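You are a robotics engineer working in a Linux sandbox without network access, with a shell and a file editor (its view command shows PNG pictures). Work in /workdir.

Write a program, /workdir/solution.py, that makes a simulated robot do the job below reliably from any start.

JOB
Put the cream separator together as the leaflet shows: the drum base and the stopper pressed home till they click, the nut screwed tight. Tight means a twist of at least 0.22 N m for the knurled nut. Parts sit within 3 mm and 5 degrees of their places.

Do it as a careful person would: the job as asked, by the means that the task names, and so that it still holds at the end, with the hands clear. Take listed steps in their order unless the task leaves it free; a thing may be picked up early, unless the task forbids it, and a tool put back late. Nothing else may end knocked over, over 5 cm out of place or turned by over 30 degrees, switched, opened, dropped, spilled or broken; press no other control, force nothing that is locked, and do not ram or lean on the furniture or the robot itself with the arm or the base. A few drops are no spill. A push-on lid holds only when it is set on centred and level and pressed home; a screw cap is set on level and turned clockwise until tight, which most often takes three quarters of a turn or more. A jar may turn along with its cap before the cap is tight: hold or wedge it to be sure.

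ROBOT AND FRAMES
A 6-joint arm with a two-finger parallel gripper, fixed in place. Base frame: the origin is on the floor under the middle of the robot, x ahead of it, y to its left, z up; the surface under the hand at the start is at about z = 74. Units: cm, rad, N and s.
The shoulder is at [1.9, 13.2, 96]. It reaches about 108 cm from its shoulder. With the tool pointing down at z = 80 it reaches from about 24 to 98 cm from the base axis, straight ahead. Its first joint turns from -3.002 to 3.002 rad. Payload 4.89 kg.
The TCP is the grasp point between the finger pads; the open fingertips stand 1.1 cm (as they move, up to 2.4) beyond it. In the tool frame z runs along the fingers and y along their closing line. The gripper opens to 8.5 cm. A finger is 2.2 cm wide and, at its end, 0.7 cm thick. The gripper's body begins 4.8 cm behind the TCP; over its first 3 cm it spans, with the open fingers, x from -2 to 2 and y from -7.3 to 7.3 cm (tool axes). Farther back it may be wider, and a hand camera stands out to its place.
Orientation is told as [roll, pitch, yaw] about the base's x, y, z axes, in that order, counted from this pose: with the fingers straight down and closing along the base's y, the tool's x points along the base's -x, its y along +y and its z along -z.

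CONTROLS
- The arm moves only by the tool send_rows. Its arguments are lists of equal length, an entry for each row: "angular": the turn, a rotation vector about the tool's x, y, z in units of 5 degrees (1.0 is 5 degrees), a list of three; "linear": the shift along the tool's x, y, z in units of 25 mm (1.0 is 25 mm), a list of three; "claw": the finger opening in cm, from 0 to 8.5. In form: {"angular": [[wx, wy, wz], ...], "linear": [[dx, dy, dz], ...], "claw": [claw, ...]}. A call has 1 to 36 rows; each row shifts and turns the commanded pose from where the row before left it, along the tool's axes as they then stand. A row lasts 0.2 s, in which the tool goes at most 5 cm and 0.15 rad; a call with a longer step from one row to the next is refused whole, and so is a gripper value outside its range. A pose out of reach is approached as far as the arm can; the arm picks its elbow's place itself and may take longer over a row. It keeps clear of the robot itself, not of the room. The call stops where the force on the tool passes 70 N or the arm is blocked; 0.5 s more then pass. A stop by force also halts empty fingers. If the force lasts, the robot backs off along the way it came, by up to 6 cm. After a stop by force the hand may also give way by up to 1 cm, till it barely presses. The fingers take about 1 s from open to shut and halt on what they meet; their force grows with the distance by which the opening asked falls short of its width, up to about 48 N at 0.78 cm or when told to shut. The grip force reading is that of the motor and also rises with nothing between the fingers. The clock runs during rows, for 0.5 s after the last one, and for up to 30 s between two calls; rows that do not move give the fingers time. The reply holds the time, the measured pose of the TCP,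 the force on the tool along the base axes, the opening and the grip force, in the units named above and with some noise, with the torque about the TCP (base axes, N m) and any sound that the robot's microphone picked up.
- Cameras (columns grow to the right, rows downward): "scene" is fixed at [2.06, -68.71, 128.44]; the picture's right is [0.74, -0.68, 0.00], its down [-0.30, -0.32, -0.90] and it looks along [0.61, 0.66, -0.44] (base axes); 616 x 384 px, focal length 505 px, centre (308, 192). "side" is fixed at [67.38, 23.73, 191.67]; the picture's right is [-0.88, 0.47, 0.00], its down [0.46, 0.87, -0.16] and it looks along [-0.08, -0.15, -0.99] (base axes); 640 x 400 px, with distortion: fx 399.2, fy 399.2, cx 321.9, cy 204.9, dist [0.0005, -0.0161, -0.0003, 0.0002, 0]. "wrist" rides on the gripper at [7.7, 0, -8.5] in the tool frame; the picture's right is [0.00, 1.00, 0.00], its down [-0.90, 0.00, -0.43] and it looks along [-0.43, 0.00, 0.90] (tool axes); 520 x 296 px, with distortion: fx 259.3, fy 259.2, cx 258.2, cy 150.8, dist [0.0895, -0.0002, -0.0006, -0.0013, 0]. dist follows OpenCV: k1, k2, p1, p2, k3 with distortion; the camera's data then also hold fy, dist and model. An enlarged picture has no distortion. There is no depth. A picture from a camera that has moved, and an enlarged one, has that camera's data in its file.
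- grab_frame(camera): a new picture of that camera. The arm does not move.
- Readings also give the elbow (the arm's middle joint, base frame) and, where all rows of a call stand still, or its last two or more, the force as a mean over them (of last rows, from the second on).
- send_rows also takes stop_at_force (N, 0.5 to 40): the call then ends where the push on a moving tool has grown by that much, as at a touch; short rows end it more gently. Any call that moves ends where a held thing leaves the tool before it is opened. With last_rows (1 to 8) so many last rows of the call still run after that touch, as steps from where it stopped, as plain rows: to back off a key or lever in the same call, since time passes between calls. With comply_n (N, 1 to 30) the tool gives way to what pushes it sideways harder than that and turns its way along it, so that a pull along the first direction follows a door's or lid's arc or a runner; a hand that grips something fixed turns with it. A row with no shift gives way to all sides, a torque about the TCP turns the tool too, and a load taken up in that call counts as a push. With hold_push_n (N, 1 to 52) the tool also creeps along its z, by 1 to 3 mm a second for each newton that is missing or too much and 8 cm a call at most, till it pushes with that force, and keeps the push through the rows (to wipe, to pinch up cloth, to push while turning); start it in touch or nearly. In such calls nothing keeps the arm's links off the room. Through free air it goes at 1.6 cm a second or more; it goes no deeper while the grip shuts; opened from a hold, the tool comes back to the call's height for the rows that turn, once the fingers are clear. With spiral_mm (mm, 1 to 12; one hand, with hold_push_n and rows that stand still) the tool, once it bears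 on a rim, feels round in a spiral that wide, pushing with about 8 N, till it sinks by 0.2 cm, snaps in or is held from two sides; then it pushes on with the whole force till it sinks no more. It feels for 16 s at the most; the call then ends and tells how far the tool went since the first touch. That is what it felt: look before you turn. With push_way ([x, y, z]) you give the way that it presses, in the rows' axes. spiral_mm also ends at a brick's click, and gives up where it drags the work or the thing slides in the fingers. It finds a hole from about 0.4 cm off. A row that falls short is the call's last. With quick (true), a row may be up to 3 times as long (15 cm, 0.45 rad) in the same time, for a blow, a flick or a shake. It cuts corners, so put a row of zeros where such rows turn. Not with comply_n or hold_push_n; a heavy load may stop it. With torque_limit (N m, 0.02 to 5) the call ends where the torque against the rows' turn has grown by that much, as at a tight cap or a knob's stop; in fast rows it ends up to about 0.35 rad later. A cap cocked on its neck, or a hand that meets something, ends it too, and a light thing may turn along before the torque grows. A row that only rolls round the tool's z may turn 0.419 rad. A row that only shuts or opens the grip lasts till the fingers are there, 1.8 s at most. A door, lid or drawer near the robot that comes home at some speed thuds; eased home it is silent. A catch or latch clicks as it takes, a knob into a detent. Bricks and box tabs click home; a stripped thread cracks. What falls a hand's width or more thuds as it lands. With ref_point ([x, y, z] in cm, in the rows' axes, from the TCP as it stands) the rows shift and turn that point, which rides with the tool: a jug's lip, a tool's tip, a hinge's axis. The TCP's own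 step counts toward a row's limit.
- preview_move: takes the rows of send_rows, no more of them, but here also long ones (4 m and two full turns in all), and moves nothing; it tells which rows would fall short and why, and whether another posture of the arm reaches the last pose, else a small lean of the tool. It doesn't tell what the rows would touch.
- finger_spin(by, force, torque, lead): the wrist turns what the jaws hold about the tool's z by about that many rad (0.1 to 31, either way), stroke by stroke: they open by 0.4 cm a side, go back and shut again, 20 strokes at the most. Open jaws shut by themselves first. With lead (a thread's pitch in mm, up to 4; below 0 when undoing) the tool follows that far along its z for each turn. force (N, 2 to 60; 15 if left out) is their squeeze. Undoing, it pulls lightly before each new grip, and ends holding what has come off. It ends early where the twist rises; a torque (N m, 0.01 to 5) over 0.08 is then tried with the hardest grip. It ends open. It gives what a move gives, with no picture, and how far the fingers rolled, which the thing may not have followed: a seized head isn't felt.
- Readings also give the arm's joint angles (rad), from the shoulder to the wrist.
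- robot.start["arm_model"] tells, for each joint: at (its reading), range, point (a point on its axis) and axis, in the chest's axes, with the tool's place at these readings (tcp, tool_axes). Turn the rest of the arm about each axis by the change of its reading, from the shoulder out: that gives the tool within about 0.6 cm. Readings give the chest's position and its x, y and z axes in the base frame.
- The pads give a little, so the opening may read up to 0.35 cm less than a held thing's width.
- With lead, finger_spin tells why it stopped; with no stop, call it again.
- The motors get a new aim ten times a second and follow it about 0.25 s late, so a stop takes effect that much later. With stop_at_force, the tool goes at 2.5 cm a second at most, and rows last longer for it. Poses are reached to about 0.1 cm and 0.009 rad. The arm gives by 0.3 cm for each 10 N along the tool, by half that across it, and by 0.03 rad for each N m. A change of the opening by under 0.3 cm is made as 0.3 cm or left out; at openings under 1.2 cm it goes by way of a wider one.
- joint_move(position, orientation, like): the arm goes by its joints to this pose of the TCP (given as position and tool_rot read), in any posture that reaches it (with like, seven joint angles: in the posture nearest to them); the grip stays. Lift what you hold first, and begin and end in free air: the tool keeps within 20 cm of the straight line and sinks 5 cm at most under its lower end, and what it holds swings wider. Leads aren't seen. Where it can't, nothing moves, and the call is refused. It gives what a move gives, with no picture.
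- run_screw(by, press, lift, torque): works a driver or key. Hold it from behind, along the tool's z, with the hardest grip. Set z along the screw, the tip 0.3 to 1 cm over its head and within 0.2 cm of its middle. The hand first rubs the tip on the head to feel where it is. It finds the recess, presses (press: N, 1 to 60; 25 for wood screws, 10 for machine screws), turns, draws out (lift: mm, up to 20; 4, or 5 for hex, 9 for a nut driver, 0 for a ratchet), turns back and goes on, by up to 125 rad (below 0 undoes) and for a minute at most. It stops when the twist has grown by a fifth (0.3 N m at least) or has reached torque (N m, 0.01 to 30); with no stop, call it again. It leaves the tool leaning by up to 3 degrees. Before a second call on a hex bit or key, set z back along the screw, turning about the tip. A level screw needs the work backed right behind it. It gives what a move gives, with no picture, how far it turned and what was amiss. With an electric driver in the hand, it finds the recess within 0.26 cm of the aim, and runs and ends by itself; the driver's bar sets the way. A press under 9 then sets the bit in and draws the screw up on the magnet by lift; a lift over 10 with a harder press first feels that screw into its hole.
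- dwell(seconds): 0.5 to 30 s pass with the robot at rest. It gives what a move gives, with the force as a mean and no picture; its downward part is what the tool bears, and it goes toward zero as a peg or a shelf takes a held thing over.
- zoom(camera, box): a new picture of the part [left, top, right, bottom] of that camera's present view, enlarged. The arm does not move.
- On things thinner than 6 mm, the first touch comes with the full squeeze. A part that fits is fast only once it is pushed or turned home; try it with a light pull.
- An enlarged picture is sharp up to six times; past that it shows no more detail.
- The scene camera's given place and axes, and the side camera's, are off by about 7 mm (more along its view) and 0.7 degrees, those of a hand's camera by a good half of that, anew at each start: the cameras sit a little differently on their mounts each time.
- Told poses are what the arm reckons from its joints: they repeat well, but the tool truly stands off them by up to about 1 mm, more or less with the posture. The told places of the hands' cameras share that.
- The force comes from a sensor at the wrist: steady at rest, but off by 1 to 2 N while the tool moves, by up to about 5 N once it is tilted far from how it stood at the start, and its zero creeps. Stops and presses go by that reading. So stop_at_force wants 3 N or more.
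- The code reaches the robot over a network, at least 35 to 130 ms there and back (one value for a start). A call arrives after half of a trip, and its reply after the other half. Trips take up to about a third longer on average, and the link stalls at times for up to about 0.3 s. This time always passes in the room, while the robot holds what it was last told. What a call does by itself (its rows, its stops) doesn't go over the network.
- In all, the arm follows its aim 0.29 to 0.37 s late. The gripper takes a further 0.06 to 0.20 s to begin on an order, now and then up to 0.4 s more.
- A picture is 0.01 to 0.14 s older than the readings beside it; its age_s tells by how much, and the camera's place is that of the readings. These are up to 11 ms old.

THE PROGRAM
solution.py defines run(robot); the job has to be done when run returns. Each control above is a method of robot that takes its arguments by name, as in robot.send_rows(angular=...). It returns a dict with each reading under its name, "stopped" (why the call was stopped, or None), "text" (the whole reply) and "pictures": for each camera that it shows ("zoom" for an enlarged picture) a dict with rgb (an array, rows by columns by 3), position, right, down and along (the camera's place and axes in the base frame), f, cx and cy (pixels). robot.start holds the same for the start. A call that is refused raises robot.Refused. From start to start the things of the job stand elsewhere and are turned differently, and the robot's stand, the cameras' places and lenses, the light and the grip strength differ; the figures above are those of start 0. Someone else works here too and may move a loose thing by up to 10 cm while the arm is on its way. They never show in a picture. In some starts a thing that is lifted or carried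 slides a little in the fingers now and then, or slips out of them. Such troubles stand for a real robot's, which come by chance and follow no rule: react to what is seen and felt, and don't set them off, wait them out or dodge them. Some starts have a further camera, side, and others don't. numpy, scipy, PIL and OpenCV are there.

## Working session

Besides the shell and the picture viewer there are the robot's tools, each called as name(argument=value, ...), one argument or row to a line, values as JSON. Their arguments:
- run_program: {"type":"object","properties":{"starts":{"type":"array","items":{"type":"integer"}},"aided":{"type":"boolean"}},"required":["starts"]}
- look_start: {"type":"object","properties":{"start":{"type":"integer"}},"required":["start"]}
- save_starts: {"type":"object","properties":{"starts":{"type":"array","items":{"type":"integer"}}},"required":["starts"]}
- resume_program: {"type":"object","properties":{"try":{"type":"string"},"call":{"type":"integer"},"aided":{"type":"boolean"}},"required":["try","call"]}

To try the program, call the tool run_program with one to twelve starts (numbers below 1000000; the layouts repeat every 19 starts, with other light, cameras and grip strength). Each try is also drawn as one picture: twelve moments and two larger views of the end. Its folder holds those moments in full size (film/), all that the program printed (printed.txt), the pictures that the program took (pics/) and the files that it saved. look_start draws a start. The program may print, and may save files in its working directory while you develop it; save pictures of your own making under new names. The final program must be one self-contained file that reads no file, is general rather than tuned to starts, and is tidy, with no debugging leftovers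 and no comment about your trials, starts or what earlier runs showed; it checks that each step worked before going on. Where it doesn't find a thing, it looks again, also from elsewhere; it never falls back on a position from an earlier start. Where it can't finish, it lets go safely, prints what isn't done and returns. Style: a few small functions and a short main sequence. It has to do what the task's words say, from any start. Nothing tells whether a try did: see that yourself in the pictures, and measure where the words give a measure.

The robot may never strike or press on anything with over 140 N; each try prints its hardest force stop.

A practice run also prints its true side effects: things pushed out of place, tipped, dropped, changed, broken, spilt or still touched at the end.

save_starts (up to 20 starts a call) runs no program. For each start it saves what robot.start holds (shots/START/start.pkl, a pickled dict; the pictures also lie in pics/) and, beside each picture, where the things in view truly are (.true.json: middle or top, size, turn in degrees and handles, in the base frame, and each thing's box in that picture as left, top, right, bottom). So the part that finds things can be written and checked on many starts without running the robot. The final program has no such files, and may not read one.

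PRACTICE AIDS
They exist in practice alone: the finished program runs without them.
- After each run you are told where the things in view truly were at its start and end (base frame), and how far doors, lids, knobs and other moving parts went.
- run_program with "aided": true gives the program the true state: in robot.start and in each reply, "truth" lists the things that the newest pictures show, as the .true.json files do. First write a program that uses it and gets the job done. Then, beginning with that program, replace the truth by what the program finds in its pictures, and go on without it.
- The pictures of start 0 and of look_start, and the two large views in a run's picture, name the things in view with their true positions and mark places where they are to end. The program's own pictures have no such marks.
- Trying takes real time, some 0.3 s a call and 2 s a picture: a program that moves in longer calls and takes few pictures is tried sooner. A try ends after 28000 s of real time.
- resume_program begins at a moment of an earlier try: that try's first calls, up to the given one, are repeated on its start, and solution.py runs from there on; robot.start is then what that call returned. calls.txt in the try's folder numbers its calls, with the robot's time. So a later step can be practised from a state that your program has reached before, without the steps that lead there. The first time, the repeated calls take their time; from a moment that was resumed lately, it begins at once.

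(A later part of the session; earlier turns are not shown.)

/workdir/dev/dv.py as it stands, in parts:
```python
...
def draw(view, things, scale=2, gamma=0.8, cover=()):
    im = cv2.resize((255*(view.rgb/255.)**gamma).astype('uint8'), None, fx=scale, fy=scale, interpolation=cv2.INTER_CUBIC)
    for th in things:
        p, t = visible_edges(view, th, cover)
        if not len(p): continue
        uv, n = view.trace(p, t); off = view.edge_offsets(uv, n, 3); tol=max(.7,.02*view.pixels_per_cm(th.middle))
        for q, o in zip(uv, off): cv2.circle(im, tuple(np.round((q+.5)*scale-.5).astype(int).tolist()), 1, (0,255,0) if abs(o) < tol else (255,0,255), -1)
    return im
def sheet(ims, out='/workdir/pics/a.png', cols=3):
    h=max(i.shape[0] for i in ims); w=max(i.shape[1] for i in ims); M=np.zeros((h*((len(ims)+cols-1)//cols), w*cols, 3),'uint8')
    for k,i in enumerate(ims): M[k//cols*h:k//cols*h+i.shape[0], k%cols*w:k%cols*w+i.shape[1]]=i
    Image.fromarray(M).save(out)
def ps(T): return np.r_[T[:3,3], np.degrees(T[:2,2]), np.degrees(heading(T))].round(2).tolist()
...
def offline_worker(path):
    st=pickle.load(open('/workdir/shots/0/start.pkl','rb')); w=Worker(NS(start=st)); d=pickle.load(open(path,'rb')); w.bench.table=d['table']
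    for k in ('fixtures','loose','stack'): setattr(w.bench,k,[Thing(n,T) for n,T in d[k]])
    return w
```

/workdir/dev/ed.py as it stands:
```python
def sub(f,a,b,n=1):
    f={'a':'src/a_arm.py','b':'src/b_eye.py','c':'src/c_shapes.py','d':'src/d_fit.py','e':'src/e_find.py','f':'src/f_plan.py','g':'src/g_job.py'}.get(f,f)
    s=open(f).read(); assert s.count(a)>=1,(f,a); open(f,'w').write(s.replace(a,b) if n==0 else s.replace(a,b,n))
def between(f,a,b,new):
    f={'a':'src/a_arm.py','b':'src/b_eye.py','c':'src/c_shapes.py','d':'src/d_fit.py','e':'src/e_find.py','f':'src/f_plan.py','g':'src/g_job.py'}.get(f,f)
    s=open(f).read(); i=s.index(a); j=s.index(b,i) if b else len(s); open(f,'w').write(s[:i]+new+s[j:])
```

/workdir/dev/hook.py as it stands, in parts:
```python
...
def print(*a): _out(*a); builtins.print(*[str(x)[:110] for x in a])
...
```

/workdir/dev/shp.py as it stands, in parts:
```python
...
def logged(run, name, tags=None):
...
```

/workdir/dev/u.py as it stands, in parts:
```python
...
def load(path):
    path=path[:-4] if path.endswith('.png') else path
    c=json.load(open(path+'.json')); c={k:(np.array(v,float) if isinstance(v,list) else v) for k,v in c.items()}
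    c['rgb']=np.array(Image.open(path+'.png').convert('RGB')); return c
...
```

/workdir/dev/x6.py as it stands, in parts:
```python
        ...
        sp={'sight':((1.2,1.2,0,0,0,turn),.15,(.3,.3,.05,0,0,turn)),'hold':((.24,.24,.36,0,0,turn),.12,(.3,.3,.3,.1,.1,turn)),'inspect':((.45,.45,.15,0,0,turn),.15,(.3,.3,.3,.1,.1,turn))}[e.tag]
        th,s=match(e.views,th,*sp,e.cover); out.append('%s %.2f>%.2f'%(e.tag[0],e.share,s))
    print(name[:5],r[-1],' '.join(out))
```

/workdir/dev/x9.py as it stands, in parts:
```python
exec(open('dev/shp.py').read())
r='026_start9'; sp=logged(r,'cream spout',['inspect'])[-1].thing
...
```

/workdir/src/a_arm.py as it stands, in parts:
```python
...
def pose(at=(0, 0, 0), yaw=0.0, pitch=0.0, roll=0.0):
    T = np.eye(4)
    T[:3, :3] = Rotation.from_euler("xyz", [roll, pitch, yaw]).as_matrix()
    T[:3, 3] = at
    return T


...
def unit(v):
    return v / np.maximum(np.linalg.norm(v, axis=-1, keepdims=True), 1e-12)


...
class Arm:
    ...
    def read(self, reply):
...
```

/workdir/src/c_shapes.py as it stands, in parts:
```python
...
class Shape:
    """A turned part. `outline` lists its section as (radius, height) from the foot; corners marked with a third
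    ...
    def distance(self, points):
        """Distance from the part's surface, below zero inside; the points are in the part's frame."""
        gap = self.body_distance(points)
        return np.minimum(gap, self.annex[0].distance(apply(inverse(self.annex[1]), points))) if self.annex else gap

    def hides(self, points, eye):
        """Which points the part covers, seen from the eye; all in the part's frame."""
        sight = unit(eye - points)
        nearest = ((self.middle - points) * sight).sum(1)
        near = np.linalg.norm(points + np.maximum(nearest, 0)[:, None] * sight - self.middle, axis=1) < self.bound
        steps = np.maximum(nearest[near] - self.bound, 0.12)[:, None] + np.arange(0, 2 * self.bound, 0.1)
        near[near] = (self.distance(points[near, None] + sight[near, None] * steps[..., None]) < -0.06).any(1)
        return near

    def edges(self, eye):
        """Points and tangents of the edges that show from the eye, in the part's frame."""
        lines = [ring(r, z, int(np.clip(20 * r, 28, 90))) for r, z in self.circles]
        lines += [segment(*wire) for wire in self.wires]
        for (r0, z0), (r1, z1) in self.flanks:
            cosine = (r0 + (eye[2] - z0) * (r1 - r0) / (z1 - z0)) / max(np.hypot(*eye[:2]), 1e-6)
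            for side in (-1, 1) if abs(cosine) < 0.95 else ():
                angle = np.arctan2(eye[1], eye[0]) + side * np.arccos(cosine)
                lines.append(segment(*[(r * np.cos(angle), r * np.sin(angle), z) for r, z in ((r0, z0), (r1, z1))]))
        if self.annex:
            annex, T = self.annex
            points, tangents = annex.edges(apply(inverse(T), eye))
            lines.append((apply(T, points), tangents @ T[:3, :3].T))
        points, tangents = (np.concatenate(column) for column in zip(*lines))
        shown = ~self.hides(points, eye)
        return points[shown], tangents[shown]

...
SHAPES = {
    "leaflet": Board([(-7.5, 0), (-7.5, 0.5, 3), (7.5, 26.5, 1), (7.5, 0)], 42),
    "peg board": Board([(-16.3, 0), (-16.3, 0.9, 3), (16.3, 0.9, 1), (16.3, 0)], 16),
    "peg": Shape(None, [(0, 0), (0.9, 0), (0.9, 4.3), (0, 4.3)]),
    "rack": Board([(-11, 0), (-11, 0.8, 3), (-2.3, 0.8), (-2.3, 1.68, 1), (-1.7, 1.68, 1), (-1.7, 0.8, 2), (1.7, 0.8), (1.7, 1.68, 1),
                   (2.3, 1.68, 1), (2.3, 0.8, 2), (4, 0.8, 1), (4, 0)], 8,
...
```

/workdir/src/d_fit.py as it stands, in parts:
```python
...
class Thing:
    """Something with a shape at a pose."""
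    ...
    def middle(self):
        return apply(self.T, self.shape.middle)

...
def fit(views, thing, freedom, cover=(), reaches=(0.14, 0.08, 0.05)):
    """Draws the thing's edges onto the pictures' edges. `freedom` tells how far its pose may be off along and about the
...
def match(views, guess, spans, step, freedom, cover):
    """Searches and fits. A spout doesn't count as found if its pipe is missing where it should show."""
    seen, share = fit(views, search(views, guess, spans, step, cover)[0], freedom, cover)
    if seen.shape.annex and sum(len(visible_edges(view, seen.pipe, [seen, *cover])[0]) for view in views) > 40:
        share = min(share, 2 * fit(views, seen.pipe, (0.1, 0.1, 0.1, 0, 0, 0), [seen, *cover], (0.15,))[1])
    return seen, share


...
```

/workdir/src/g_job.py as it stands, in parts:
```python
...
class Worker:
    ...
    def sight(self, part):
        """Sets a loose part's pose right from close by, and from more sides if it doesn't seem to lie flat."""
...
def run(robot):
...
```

View /workdir/start0/pics/000_scene.png

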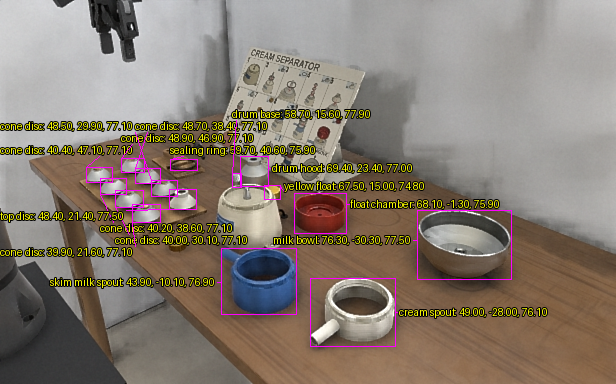

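```bash
cd /workdir && for s in 9; do echo "=== $s"; tail -n 60 runs/026_start$s/notes.txt | cut -c1-220; done
```

```text
=== 9
#53 hold hood 0.89 d [-0.0, -0.03, 0.04] rot [0.1, 0.1, -0.0]
   lowered 0.21 [t551 F[0.1, -0.2, 0.1] w3.52 20: touch; the commanded pose now lies on the row' ]
#55 inspect hood 0.80 d [0.07, 0.04, 0.08] rot [-0.0, -0.0, -0.0]
#56 sight nut 0.78 d [0.02, 0.07, 0.01] rot [0.0, 0.0, -0.0]
#57 hold nut 0.78 d [0.05, -0.01, 0.09] rot [-0.2, 0.8, 0.0]
#58 hold nut 0.77 d [-0.0, 0.03, -0.02] rot [-0.1, 0.3, -0.0]
   nut on 0.86 [t586 F[0.4, 0.8, 0.9] w3.33 5: touch; the commanded pose now lies on the row's ]
   spun 0.54 [t656 F[0.3, 0.2, 0.0] w4.99  ['fingers rolled: 20.42', 'strokes: 7']]
   spun 0.17 [t729 F[0.2, 0.3, 0.4] w4.93 the twist at the wrist rose to the torque asked fo ['fingers rolled: 14.765', 'strokes: 7']]
#60 inspect nut 0.81 d [-0.02, 0.01, 0.02] rot [0.1, -0.2, 0.0]
#61 sight skim milk spout 0.83 d [0.05, 0.05, 0.08] rot [-0.0, -0.0, 0.1]
#62 hold skim milk spout 0.56 d [0.11, 0.37, -0.25] rot [0.3, -0.9, -4.6]
#63 hold skim milk spout 0.72 d [0.0, -0.14, 0.27] rot [-1.4, 0.1, -0.1]
   lowered 0.16 [t767 F[0.6, -0.4, 0.7] w0.61 23: touch; the commanded pose now lies on the row' ]
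#65 inspect skim milk spout 0.78 d [-0.02, 0.07, 0.04] rot [-0.0, -0.1, 0.3]
#66 sight cream spout 0.83 d [-0.01, 0.07, 0.06] rot [-0.0, 0.0, 0.1]
#67 hold cream spout 0.83 d [0.01, 0.04, 0.02] rot [0.1, 0.1, 0.4]
#68 hold cream spout 0.78 d [0.02, 0.02, 0.01] rot [-0.1, -0.1, 0.0]
   lowered 0.23 [t806 F[0.6, 0.0, 0.8] w0.58 13: touch; the commanded pose now lies on the row' ]
#70 inspect cream spout 0.74 d [0.01, -0.05, 0.01] rot [-0.1, -0.2, -0.3]
#71 sight float chamber 0.88 d [-0.01, 0.03, 0.05] rot [0.0, -0.0, 0.0]
#72 hold float chamber 0.86 d [0.1, 0.14, 0.01] rot [-0.0, -0.2, 0.0]
#73 hold float chamber 0.81 d [0.01, 0.02, -0.02] rot [0.2, -0.2, 0.0]
   lowered 0.15 [t844 F[-0.6, 0.6, 4.2] w0.38  ]
#75 inspect float chamber 0.85 d [0.0, -0.07, 0.02] rot [-0.1, 0.0, 0.0]
#76 sight float 0.80 d [-0.06, 0.04, 0.06] rot [0.0, 0.0, -0.0]
#77 hold float 0.80 d [0.02, -0.0, 0.05] rot [0.1, 0.1, -0.0]
#78 hold float 0.83 d [-0.01, -0.03, -0.03] rot [-0.2, -0.1, 0.0]
   lowered 0.15 [t880 F[0.7, 0.0, 2.3] w4.80  ]
#80 inspect float 0.86 d [0.06, -0.05, -0.0] rot [0.7, 0.1, 0.0]
#81 sight milk bowl 0.92 d [0.02, 0.01, 0.06] rot [-0.0, 0.0, -0.0]
#82 hold milk bowl 0.92 d [0.14, -0.21, -0.03] rot [-0.1, -0.0, 0.0]
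#83 hold milk bowl 0.89 d [0.01, 0.04, -0.04] rot [0.2, -0.3, -0.0]
   lowered 0.16 [t916 F[0.4, 0.6, 3.5] w0.35  ]
#85 inspect milk bowl 0.94 d [0.02, -0.12, -0.02] rot [-0.1, 0.0, 0.0]
#86 sight stopper 0.45 d [0.02, 0.01, 0.0] rot [-0.0, 0.0, 0.2]
#89 study stopper 0.49 d [-0.02, -0.03, 0.36] rot [-4.8, 0.7, 0.0]
#90 hold stopper 0.59 d [-0.17, -0.11, 0.46] rot [-1.3, 2.2, 0.0]
Going over it again, as the stopper can only be set on from a better place.
   trouble [t953 F[0.5, 1.1, -1.9] w2.40  ]
#91 sight stopper 0.54 d [-0.02, 0.07, 0.0] rot [0.0, -0.0, -0.3]
#94 study stopper 0.60 d [-0.03, 0.05, -0.06] rot [4.2, -0.3, 0.2]
#95 hold stopper 0.00 d [0.0, 0.0, 0.0] rot [0.0, 0.0, 0.0]
#96 hold stopper 0.00 d [0.0, 0.0, 0.0] rot [0.0, 0.0, 0.0]
Going over it again, as the stopper doesn't sit right in the fingers.
   trouble [t1022 F[0.3, -0.4, -0.5] w2.40  ]
#97 sight stopper 0.94 d [-0.32, 0.29, 0.0] rot [0.0, -0.0, -3.3]
#98 hold stopper 0.00 d [0.0, 0.0, 0.0] rot [0.0, -0.0, 0.0]
#99 hold stopper 0.00 d [0.0, 0.0, 0.0] rot [0.0, -0.0, 0.0]
Going over it again, as the stopper doesn't sit right in the fingers.
   trouble [t1076 F[0.2, -0.6, -2.1] w2.37  ]
#100 sight stopper 0.75 d [-0.01, 0.03, 0.04] rot [-0.0, 0.0, -0.4]
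#101 hold stopper 0.94 d [-0.06, 0.04, -0.04] rot [0.1, 0.1, 0.0]
#102 hold stopper 0.84 d [0.08, 0.03, 0.08] rot [0.0, -0.4, 0.0]
   lowered 0.30 [t1130 F[-0.2, 2.0, 1.8] w2.30 18: touch; the commanded pose now lies on the row' ]
   in hand -0.02 [t1132 F[0.3, 1.4, 17.5] w2.30  ['heard: snap']]
#104 inspect stopper 0.58 d [-0.07, -0.26, -0.02] rot [-0.6, 0.1, 0.0]
#106 inspect milk bowl 0.88 d [-0.05, -0.23, 0.01] rot [0.1, -0.0, 0.0]
#108 inspect milk bowl 0.91 d [0.04, -0.04, 0.03] rot [-0.0, -0.1, -0.0]
The separator is put together.
```

```bash
cd /workdir && for s in 6 7 8 9 11 12 17; do echo "=== $s"; grep -E "inspect" runs/026_start$s/notes.txt | awk '{ $2=""; print }' | sed -E 's/ d \[.*//' | awk '{printf "%s%s ", substr($2,1,4), $NF} END {print ""}'; done;  for s in 0; do grep -E "inspect" runs/024_start0/printed.txt | head -3; done
```

```text
=== 6
drum0.81 seal0.67 cone0.78 cone0.81 cone0.84 cone0.63 cone0.68 cone0.82 cone0.81 top0.72 hood0.79 nut0.82 skim0.74 skim0.75 skim0.81 crea0.78 floa0.88 floa0.69 milk0.96 stop0.72 milk0.91 
=== 7
drum0.85 seal0.72 cone0.55 cone0.55 cone0.64 cone0.83 cone0.79 cone0.74 
=== 8
drum0.83 seal0.32 seal0.53 seal0.39 seal0.57 seal0.54 seal0.36 seal0.63 seal0.71 cone0.70 cone0.79 cone0.80 cone0.81 cone0.79 cone0.70 cone0.79 top0.49 top0.49 top0.65 top0.59 hood0.79 nut0.76 skim0.75 crea0.74 floa0.89 floa0.86 milk0.89 stop0.78 milk0.92 
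=== 9
drum0.81 seal0.61 cone0.66 cone0.61 cone0.82 cone0.88 cone0.83 cone0.75 cone0.83 top0.60 hood0.80 nut0.81 skim0.78 crea0.74 floa0.85 floa0.86 milk0.94 stop0.58 milk0.88 milk0.91 
=== 11
drum0.82 seal0.67 cone0.65 cone0.73 cone0.77 cone0.80 cone0.80 cone0.68 cone0.67 top0.73 hood0.82 nut0.76 skim0.76 skim0.74 crea0.76 floa0.84 floa0.87 milk0.93 
=== 12
drum0.73 seal0.62 cone0.74 cone0.79 cone0.74 cone0.72 cone0.89 cone0.75 cone0.74 top0.50 top0.50 top0.74 top0.47 top0.72 hood0.82 nut0.72 skim0.53 skim0.52 skim0.76 skim0.79 crea0.63 floa0.85 floa0.68 milk0.79 
=== 17
drum0.85 seal0.69 cone0.50 cone0.57 cone0.75 cone0.66 cone0.74 cone0.82 cone0.78 cone0.79 top0.68 hood0.78 nut0.80 skim0.76 skim0.76 skim0.75 skim0.69 skim0.77 
#5 inspect drum base 0.78 d [-0.02, -0.01, 0.05] rot [-0.0, -0.1, -0.0]
#10 inspect sealing ring 0.73 d [0.13, -0.04, 0.04] rot [0.3, -0.0, 0.0]
#15 inspect cone disc 0.76 d [-0.0, 0.03, 0.12] rot [1.0, 2.2, 0.0]
```

```bash
cd /workdir && cat > /tmp/e.py <<'EOF'
exec(open('dev/ed.py').read())
between('c','        sight = unit(eye - points)\n','    def edges(self','''        sight, length = unit(eye - points), np.linalg.norm(eye - points, axis=1)
        nearest = ((self.middle - points) * sight).sum(1)
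        near = np.linalg.norm(points + nearest.clip(0, length)[:, None] * sight - self.middle, axis=1) < self.bound
        steps = (np.maximum(nearest[near] - self.bound, 0.12)[:, None] + np.arange(0, 2 * self.bound, 0.1)).clip(0, length[near, None])
        near[near] = (self.distance(points[near, None] + sight[near, None] * steps[..., None]) < -0.06).any(1)
        return near

''')
EOF
python3 /tmp/e.py; tail -n 22 runs/026_start11/notes.txt | cut -c1-200; tail -n 16 runs/026_start12/notes.txt | cut -c1-200; python3 - <<'EOF'
exec(open('dev/dv.py').read())
w=offline_worker('runs/026_start11/bench.pkl')
for t in w.bench.things: print(t.name, ps(t.T))
EOF
```

```text
#80 inspect float chamber 0.84 d [0.07, -0.04, 0.01] rot [0.1, -0.2, 0.0]
#81 sight float 0.71 d [-0.07, 0.01, 0.04] rot [0.0, 0.0, 0.0]
#82 hold float 0.88 d [0.02, 0.0, 0.07] rot [0.1, 0.1, 0.0]
#83 hold float 0.86 d [0.01, -0.02, 0.05] rot [-0.1, -0.2, 0.0]
   lowered 0.24 [t980 F[0.3, -0.4, 3.6] w4.81  ]
#85 inspect float 0.87 d [0.08, 0.05, -0.0] rot [0.3, -0.3, 0.0]
#86 sight milk bowl 0.94 d [-0.1, 0.01, 0.06] rot [-0.0, -0.0, -0.0]
#87 hold milk bowl 0.91 d [-0.03, 0.02, -0.01] rot [-0.1, 0.1, -0.0]
#88 hold milk bowl 0.90 d [-0.02, -0.02, -0.03] rot [0.2, 0.2, -0.0]
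   lowered 0.22 [t1018 F[0.3, -0.1, 0.9] w0.44 8: touch; the commanded pose now lies on the row's ]
#90 inspect milk bowl 0.93 d [0.08, 0.01, -0.03] rot [0.1, -0.2, -0.0]
Going over it again, as there is no room to take the stopper.
   trouble [t1163 F[1.3, 0.1, -0.6] w1.60  ]
Going over it again, as there is no room to take the stopper.
   trouble [t1183 F[0.9, -0.7, -0.1] w1.60  ]
Going over it again, as there is no room to take the stopper.
   trouble [t1190 F[0.7, -0.5, 0.3] w1.60  ]
Going over it again, as there is no room to take the stopper.
   trouble [t1337 F[1.3, 0.2, -0.5] w1.60  ]
Going over it again, as there is no room to take the stopper.
   trouble [t1359 F[0.7, -0.6, 0.3] w1.60  ]
Stopped, as the stopper could not be put in place. Not put on: stopper.
#106 sight stopper 0.00 d [0.0, 0.0, 0.0] rot [0.0, 0.0, 0.0]
Going over it again, as the stopper is not where it was.
   trouble [t1410 F[-0.6, -1.4, 0.2] w3.67  ]
#107 sight stopper 0.00 d [0.0, 0.0, 0.0] rot [0.0, -0.0, -0.0]
Going over it again, as the stopper is not where it was.
   trouble [t1430 F[0.0, -2.0, 0.7] w3.67  ]
#108 sight stopper 0.00 d [0.0, 0.0, 0.0] rot [0.0, 0.0, -0.0]
Going over it again, as the stopper is not where it was.
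   trouble [t1451 F[-0.1, -1.6, 0.9] w3.67  ]
#109 sight stopper 0.00 d [0.0, 0.0, 0.0] rot [0.0, 0.0, -0.0]
Going over it again, as the stopper is not where it was.
   trouble [t1471 F[-0.4, -1.8, 0.8] w3.67  ]
#110 sight stopper 0.00 d [0.0, 0.0, 0.0] rot [-0.0, 0.0, 0.0]
Going over it again, as the stopper is not where it was.
   trouble [t1491 F[-0.3, -1.7, 1.0] w3.67  ]
Stopped, as the stopper could not be put in place. Not put on: stopper.
leaflet [92.14, 24.64, 74.0, 0.0, 0.0, -7.51]
peg [59.27, 14.91, 74.02, 0.0, 0.0, 0.0]
peg [50.07, 22.66, 74.02, 0.0, 0.0, 0.0]
peg [58.59, 23.39, 74.02, 0.0, 0.0, 0.0]
peg [57.13, 40.29, 74.02, 0.0, 0.0, 0.0]
peg [49.39, 31.14, 74.02, 0.0, 0.0, 0.0]
peg [48.66, 39.58, 74.02, 0.0, 0.0, 0.0]
peg [50.78, 14.17, 74.02, 0.0, 0.0, 0.0]
peg [57.88, 31.87, 74.02, 0.0, 0.0, 0.0]
peg board [53.97, 27.23, 74.02, 0.0, 0.0, -85.33]
rack [69.55, 33.68, 74.02, 0.0, 0.0, -87.35]
milk bowl [81.5, -40.9, 74.02, -0.0, -0.0, 0.0]
float chamber [50.22, -0.3, 74.02, -0.0, -0.0, 0.0]
skim milk spout [57.36, -16.96, 74.02, 0.0, -0.0, -59.11]
cream spout [59.75, -43.67, 74.02, 0.0, 0.0, -93.32]
hood [77.54, 20.47, 74.02, -0.0, 0.0, 0.0]
drum base [75.36, 9.31, 74.02, 0.0, 0.0, -0.0]
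float [75.78, -22.72, 74.02, -0.0, -0.0, 0.0]
nut [74.25, -10.3, 74.02, -0.0, -0.0, -0.0]
top disc [59.27, 14.91, 76.16, -0.0, 0.0, 0.0]
cone disc [50.07, 22.66, 76.16, 0.0, 0.0, 0.0]
cone disc [58.59, 23.39, 76.16, -0.0, 0.0, -0.0]
cone disc [57.13, 40.29, 76.16, 0.0, -0.0, -0.0]
cone disc [49.39, 31.14, 76.16, 0.0, 0.0, 0.0]
cone disc [48.66, 39.58, 76.16, 0.0, 0.0, 0.0]
cone disc [50.78, 14.17, 76.16, 0.0, 0.0, -0.0]
cone disc [57.88, 31.87, 76.16, -0.0, 0.0, -0.0]
sealing ring [69.55, 33.68, 75.7, 0.0, 0.0, -0.0]
housing [64.09, 0.07, 74.02, 0.0, -0.0, 0.02]
```

```bash
cd /workdir && cat > dev/y1.py <<'EOF'
exec(open('dev/shp.py').read())
L=sum([logged('026_start%d'%s,'stopper') for s in (6,8,9,11,12)],[])
ims=[]
for k,e in enumerate(L):
    fr={'sight':(.3,.3,.05,0,0,.1),'study':(.3,.3,.3,.1,.1,.1),'hold':(.3,.3,.3,.1,.1,.1),'inspect':(.3,.3,.3,.1,.1,0)}[e.tag]
    th,s=match(e.views,e.thing,(1.2,1.2,0,0,0,.1) if e.tag=='sight' else (.3,.3,.4,0,0,0),.15,fr,e.cover)
    print(k,e.run[-2:],e.tag,'%.2f>%.2f'%(e.share,s),ps(th.T))
    im=draw(e.views[0],[th],1,cover=e.cover); cv2.putText(im,'%d %s %.2f'%(k,e.tag,s),(114,16),0,.5,(255,255,0),1); ims.append(im[:,110:410])
sheet(ims[:28],cols=7)
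EOF
python3 dev/y1.py
```

```text
0 t6 sight 0.67>0.67 [49.35, 48.09, 74.61, 15.27, 54.95, 74.47]
1 t6 hold 0.76>0.80 [49.34, 48.11, 78.64, 15.11, 55.01, 58.27]
2 t6 hold 0.79>0.79 [58.97, -0.01, 101.7, -0.09, -0.07, 73.65]
3 t6 inspect 0.72>0.72 [58.86, 0.0, 94.42, 0.28, 0.23, -0.11]
4 t8 sight 0.77>0.78 [74.51, -0.89, 74.63, -25.66, 50.93, 116.74]
5 t8 hold 0.80>0.80 [74.49, -0.89, 78.62, -25.82, 50.87, 101.4]
6 t8 hold 0.84>0.84 [68.73, -10.09, 101.93, -0.41, 0.0, 85.96]
7 t8 inspect 0.78>0.76 [69.08, -10.2, 94.48, 0.06, 0.23, -0.02]
8 t9 sight 0.45>0.45 [62.7, 45.67, 74.56, 47.74, 31.21, 33.17]
9 t9 study 0.49>0.49 [62.67, 45.63, 74.92, 47.84, 31.45, -24.09]
10 t9 hold 0.59>0.51 [62.52, 45.5, 79.4, 47.73, 31.69, -56.67]
11 t9 sight 0.54>0.53 [61.01, 23.92, 74.55, 57.03, -0.5, -0.5]
12 t9 study 0.60>0.58 [61.0, 23.91, 74.51, 57.01, -0.46, 36.34]
13 t9 hold 0.00>0.89 [61.03, 23.94, 78.57, 57.05, -0.54, 38.48]
14 t9 hold 0.00>0.89 [61.03, 23.94, 78.57, 57.05, -0.54, 38.48]
15 t9 sight 0.94>0.68 [65.26, 15.01, 74.6, 40.41, 40.25, 44.89]
16 t9 hold 0.00>0.90 [65.03, 15.31, 78.56, 41.79, 38.78, 41.71]
17 t9 hold 0.00>0.90 [65.03, 15.31, 78.56, 41.79, 38.78, 41.71]
18 t9 sight 0.75>0.78 [62.38, 14.84, 74.61, 38.18, 42.36, 47.97]
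19 t9 hold 0.94>0.95 [62.34, 14.86, 78.61, 38.06, 42.47, 49.9]
20 t9 hold 0.84>0.84 [59.11, -0.05, 101.81, -0.16, 0.18, 48.7]
21 t9 inspect 0.58>0.58 [58.92, -0.25, 94.45, 0.11, 0.62, -0.07]
22 12 sight 0.00>0.58 [71.28, 19.53, 74.67, 1.44, -57.01, -88.56]
23 12 sight 0.00>0.64 [71.24, 19.52, 74.68, 1.54, -57.01, -88.45]
24 12 sight 0.00>0.59 [71.29, 19.55, 74.67, 1.43, -57.01, -88.56]
25 12 sight 0.00>0.59 [71.26, 19.5, 74.66, 1.42, -57.01, -88.57]
26 12 sight 0.00>0.61 [71.29, 19.54, 74.67, 1.49, -57.01, -88.5]
```

View /workdir/pics/a.png

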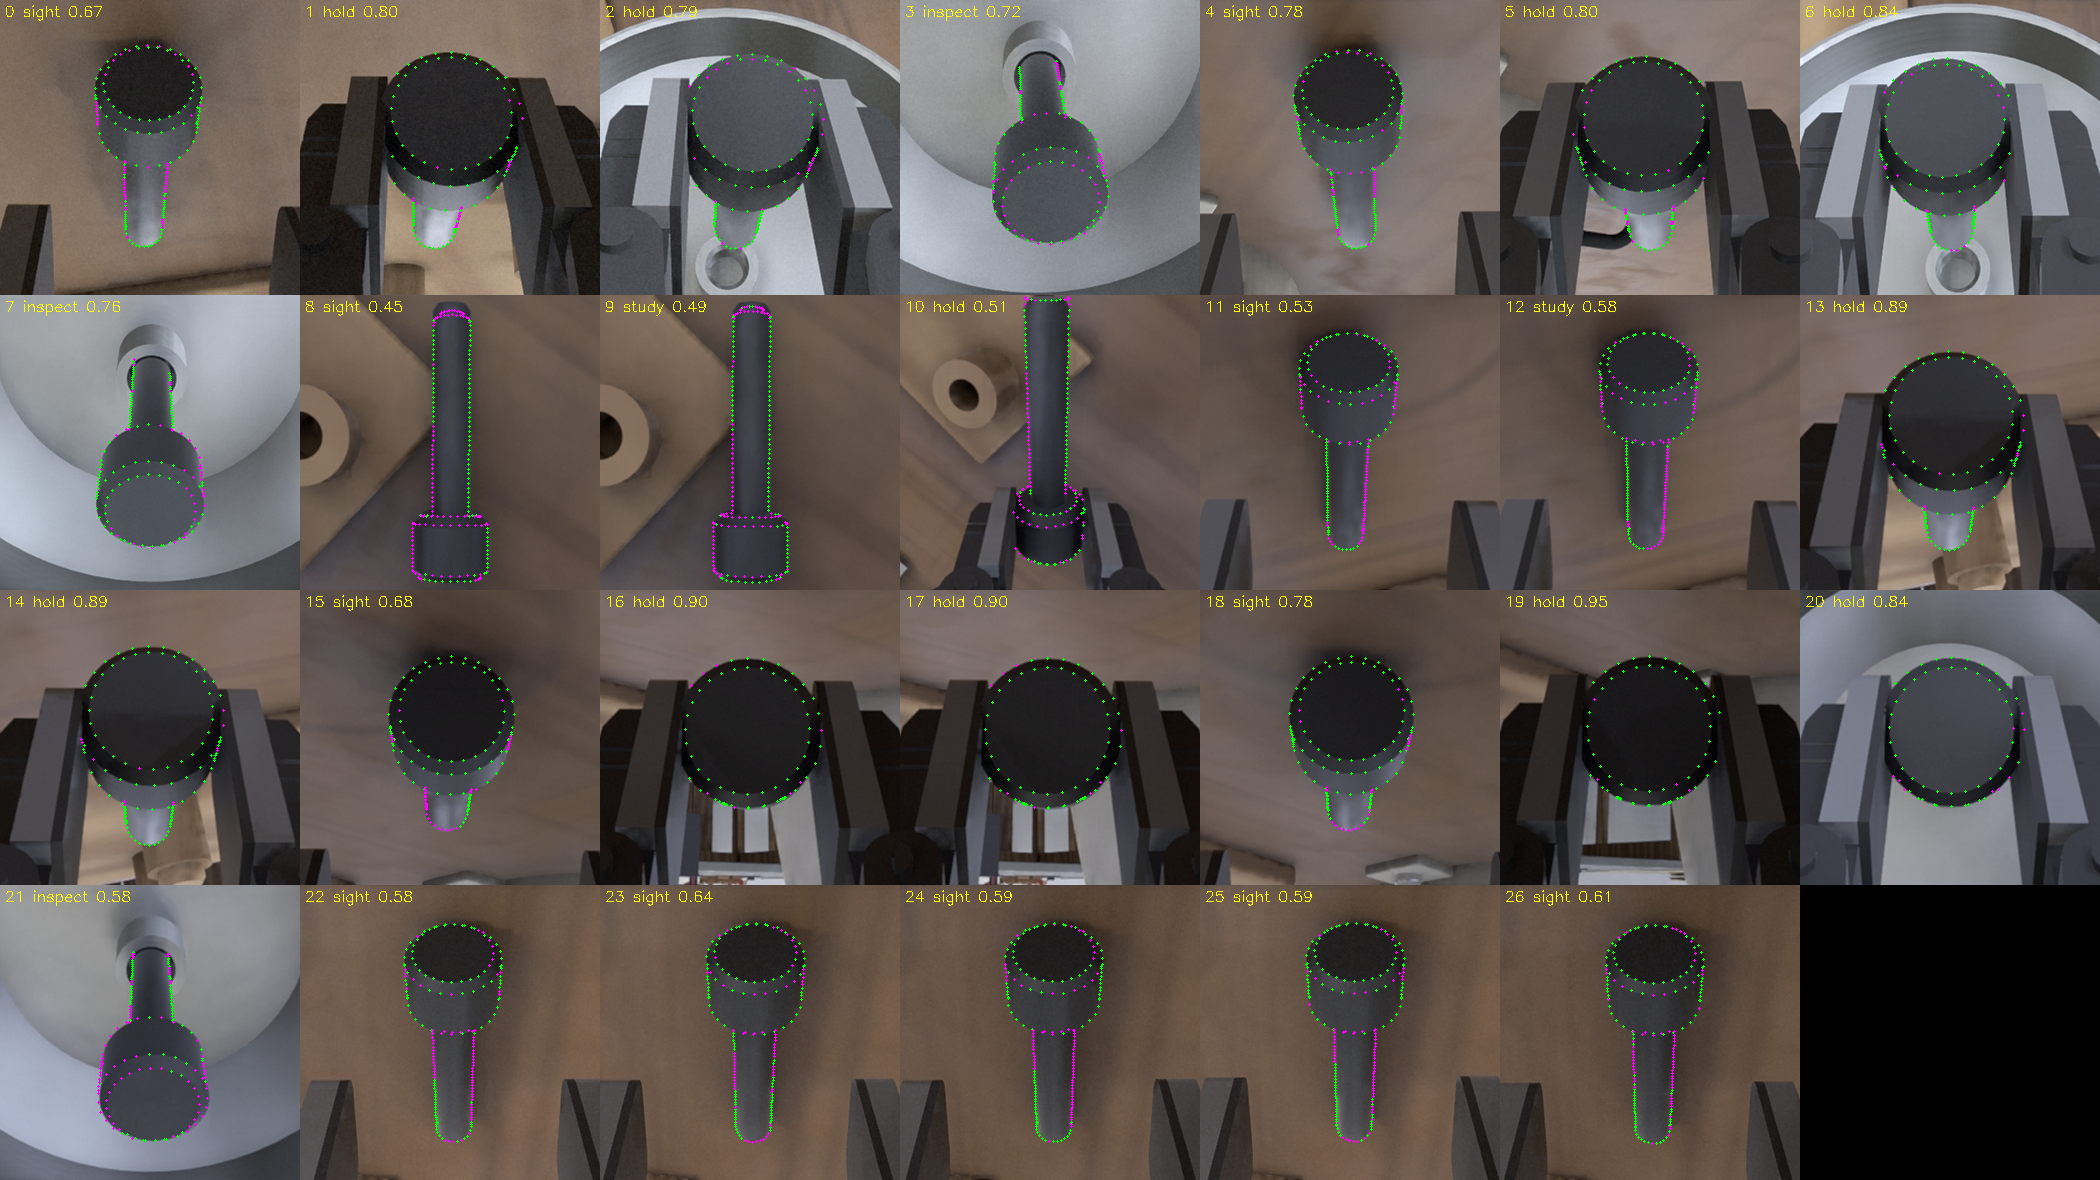

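```bash
cd /workdir && python3 - <<'EOF'
import json,glob
for cam in ('side','scene','wrist'):
    try: ts=json.load(open(f'shots/11/pics/000_{cam}.true.json'))['things']
    except Exception as e: print(e); continue
    for t in ts:
        if 'stopper' in t['name'] or 'rack' in t['name']: print(cam,t)
EOF
ls runs/026_start11/ | grep -v '^d' ; ls runs/026_start11/pics | wc -l; ls shots/11/pics
```

```text
bench.pkl
calls.txt
film
film.png
fits.pkl
notes.txt
pics
printed.txt
solution.py
376
000_scene.json
000_scene.png
000_scene.true.json
000_side.json
000_side.png
000_side.true.json
000_wrist.json
000_wrist.png
000_wrist.true.json
```

```bash
cd /workdir && cat > dev/y2.py <<'EOF'
exec(open('dev/shp.py').read())
def mk(rs,rh,Ls,Lh,c0,c1,c2): return Shape("dark", [(0, 0), (rs-c0, 0, 1), (rs, c0, 3), (rs, Ls), (rh-c1, Ls, 1), (rh, Ls+c1, 3), (rh, Ls+Lh-c2,1), (rh-c2, Ls+Lh, 1), (0, Ls+Lh)])
L=sum([logged('026_start%d'%s,'stopper') for s in (6,8,9,11,12)],[])
L=[L[i] for i in (0,2,4,6,8,8,9,9,10,10,11,12,13,18,22)]
for p in ([.6,1.2,6.5,2.0,.2,.2,.2],):
    p=np.array(p); SHAPES['stopper']=mk(*p)
    for e in L:
        e.fr={'sight':(.3,.3,.05,0.01,0.01,.1),'study':(.3,.3,.05,0.01,0.01,.1),'hold':(.3,.3,.3,.1,.1,.1),'inspect':(.3,.3,.3,.1,.1,0)}[e.tag]
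        T=e.thing.T
        if e.tag in('sight','study'):
            m=e.thing.middle; d=T[:3,2]; T=pose((m[0],m[1],74.02),np.arctan2(d[1],d[0]))@pose((0,0,.96),0,np.radians(84.6))@pose(-SHAPES['stopper'].middle)
        e.thing=match(e.views,Thing('stopper',T),(.9,.9,0,0,0,.1) if e.tag in('sight','study') else (.4,.4,.6,0,0,0),.12,e.fr,e.cover)[0]
    def score(p,keep=False):
        sh=mk(*p); out=[]
        for e in L:
            th,s=fit(e.views,Thing('stopper',e.thing.T,sh),e.fr,e.cover); out.append(s)
            if keep: e.thing=th
        if keep: print(p.round(3),np.mean(out).round(3),np.round(out,2),flush=True)
        return np.mean(out)
    best=score(p,True)
    for step in (1,1,.5):
        for i,d in enumerate((.02,.02,.12,.08,.05,.05,.05)):
            for s in (1,-1):
                while True:
                    q=p.copy(); q[i]+=s*d*step; v=score(q)
                    if v>best+1e-4: best,p=v,q
                    else: break
        best=score(p,True)
for e in L: print(e.run,e.tag,ps(e.thing.T),e.thing.middle.round(2))
EOF
python3 dev/y2.py; python3 - <<'EOF'
from PIL import Image
im=Image.open('/workdir/shots/11/pics/000_side.png'); im.crop((60,120,400,330)).resize((1020,630),Image.LANCZOS).save('/workdir/pics/b.png')
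EOF
```

```text
[0.6 1.2 6.5 2.  0.2 0.2 0.2] 0.606 [0.53 0.81 0.76 0.82 0.49 0.49 0.34 0.35 0.52 0.52 0.6  0.44 0.9  0.86
 0.65]
[0.58 1.2  6.5  1.92 0.15 0.2  0.2 ] 0.631 [0.63 0.78 0.77 0.85 0.52 0.53 0.41 0.41 0.58 0.59 0.52 0.5  0.9  0.84
 0.62]
[0.58 1.2  6.38 1.92 0.25 0.2  0.2 ] 0.633 [0.67 0.8  0.79 0.87 0.45 0.45 0.37 0.39 0.57 0.56 0.58 0.53 0.92 0.86
 0.69]
[0.59 1.2  6.38 1.92 0.25 0.2  0.2 ] 0.64 [0.65 0.8  0.78 0.88 0.41 0.41 0.36 0.35 0.58 0.59 0.71 0.53 0.92 0.88
 0.75]
026_start6 sight [49.31, 47.95, 74.54, 15.28, 54.96, 74.46] [50.42 51.93 74.92]
026_start6 hold [59.0, 0.04, 101.54, -0.11, -0.15, 73.65] [5.8990e+01 3.0000e-02 1.0569e+02]
026_start8 sight [74.59, -1.05, 74.54, -25.69, 50.94, 116.76] [72.73  2.64 74.93]
026_start8 hold [68.72, -10.03, 101.78, -0.4, -0.15, 85.96] [ 68.69 -10.04 105.93]
026_start9 sight [62.48, 45.51, 74.62, 47.77, 31.2, 33.15] [65.94 47.77 75.  ]
026_start9 sight [62.48, 45.51, 74.62, 47.77, 31.2, 33.15] [65.94 47.77 75.  ]
026_start9 study [62.62, 45.59, 74.64, 47.38, 31.84, 33.91] [66.05 47.89 75.  ]
026_start9 study [62.62, 45.59, 74.64, 47.38, 31.84, 33.91] [66.05 47.89 75.  ]
026_start9 hold [62.71, 45.6, 79.4, 47.94, 31.32, -85.91] [66.18 47.86 79.26]
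026_start9 hold [62.71, 45.6, 79.4, 47.94, 31.32, -85.91] [66.18 47.86 79.26]
026_start9 sight [60.93, 23.88, 74.52, 57.04, -0.3, -0.29] [65.06 23.86 74.9 ]
026_start9 study [60.96, 23.89, 74.52, 57.03, -0.29, -0.27] [65.09 23.86 74.92]
026_start9 hold [60.88, 23.93, 78.5, 57.04, -0.52, 38.06] [65.01 23.89 78.89]
026_start9 sight [62.26, 14.71, 74.58, 38.19, 42.39, 47.99] [65.03 17.78 74.96]
026_start12 sight [71.29, 19.66, 74.56, 1.52, -57.01, -88.47] [71.4  15.53 74.96]
```

View /workdir/pics/b.png

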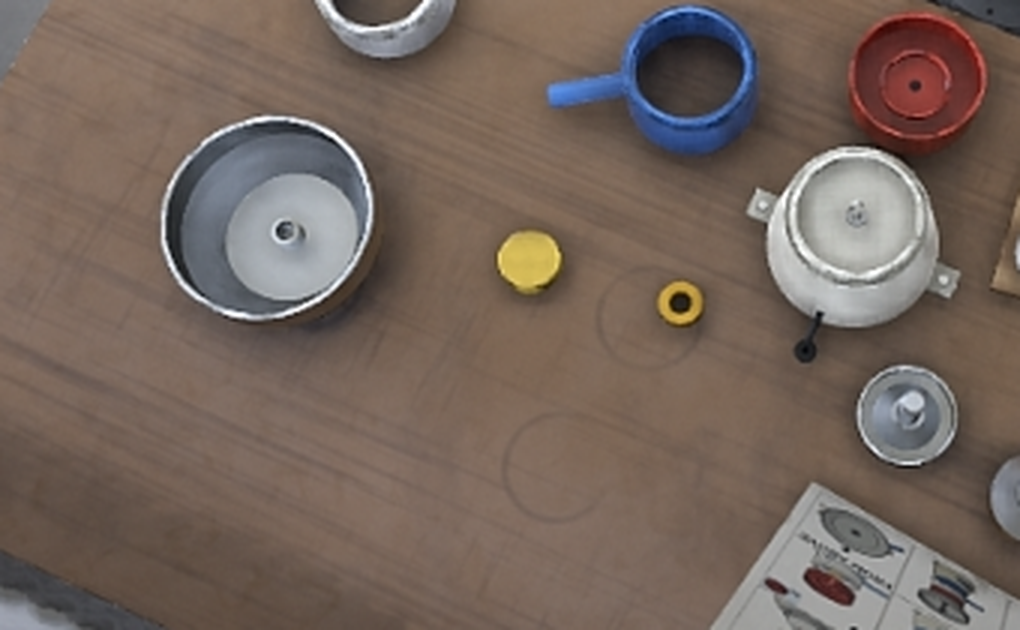

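```bash
cd /workdir && python3 - <<'EOF'
from PIL import Image
im=Image.open('/workdir/shots/11/pics/000_side.png').convert('RGB'); a=im.crop((340,170,580,370)).resize((720,600),Image.LANCZOS)
im=Image.open('/workdir/shots/11/pics/000_scene.png').convert('RGB'); b=im.crop((60,80,300,280)).resize((720,600),Image.LANCZOS)
M=Image.new('RGB',(1440,600)); M.paste(a,(0,0)); M.paste(b,(720,0)); M.save('/workdir/pics/b.png')
EOF
grep -n -c "" runs/026_start11/calls.txt
```

```text
526
```

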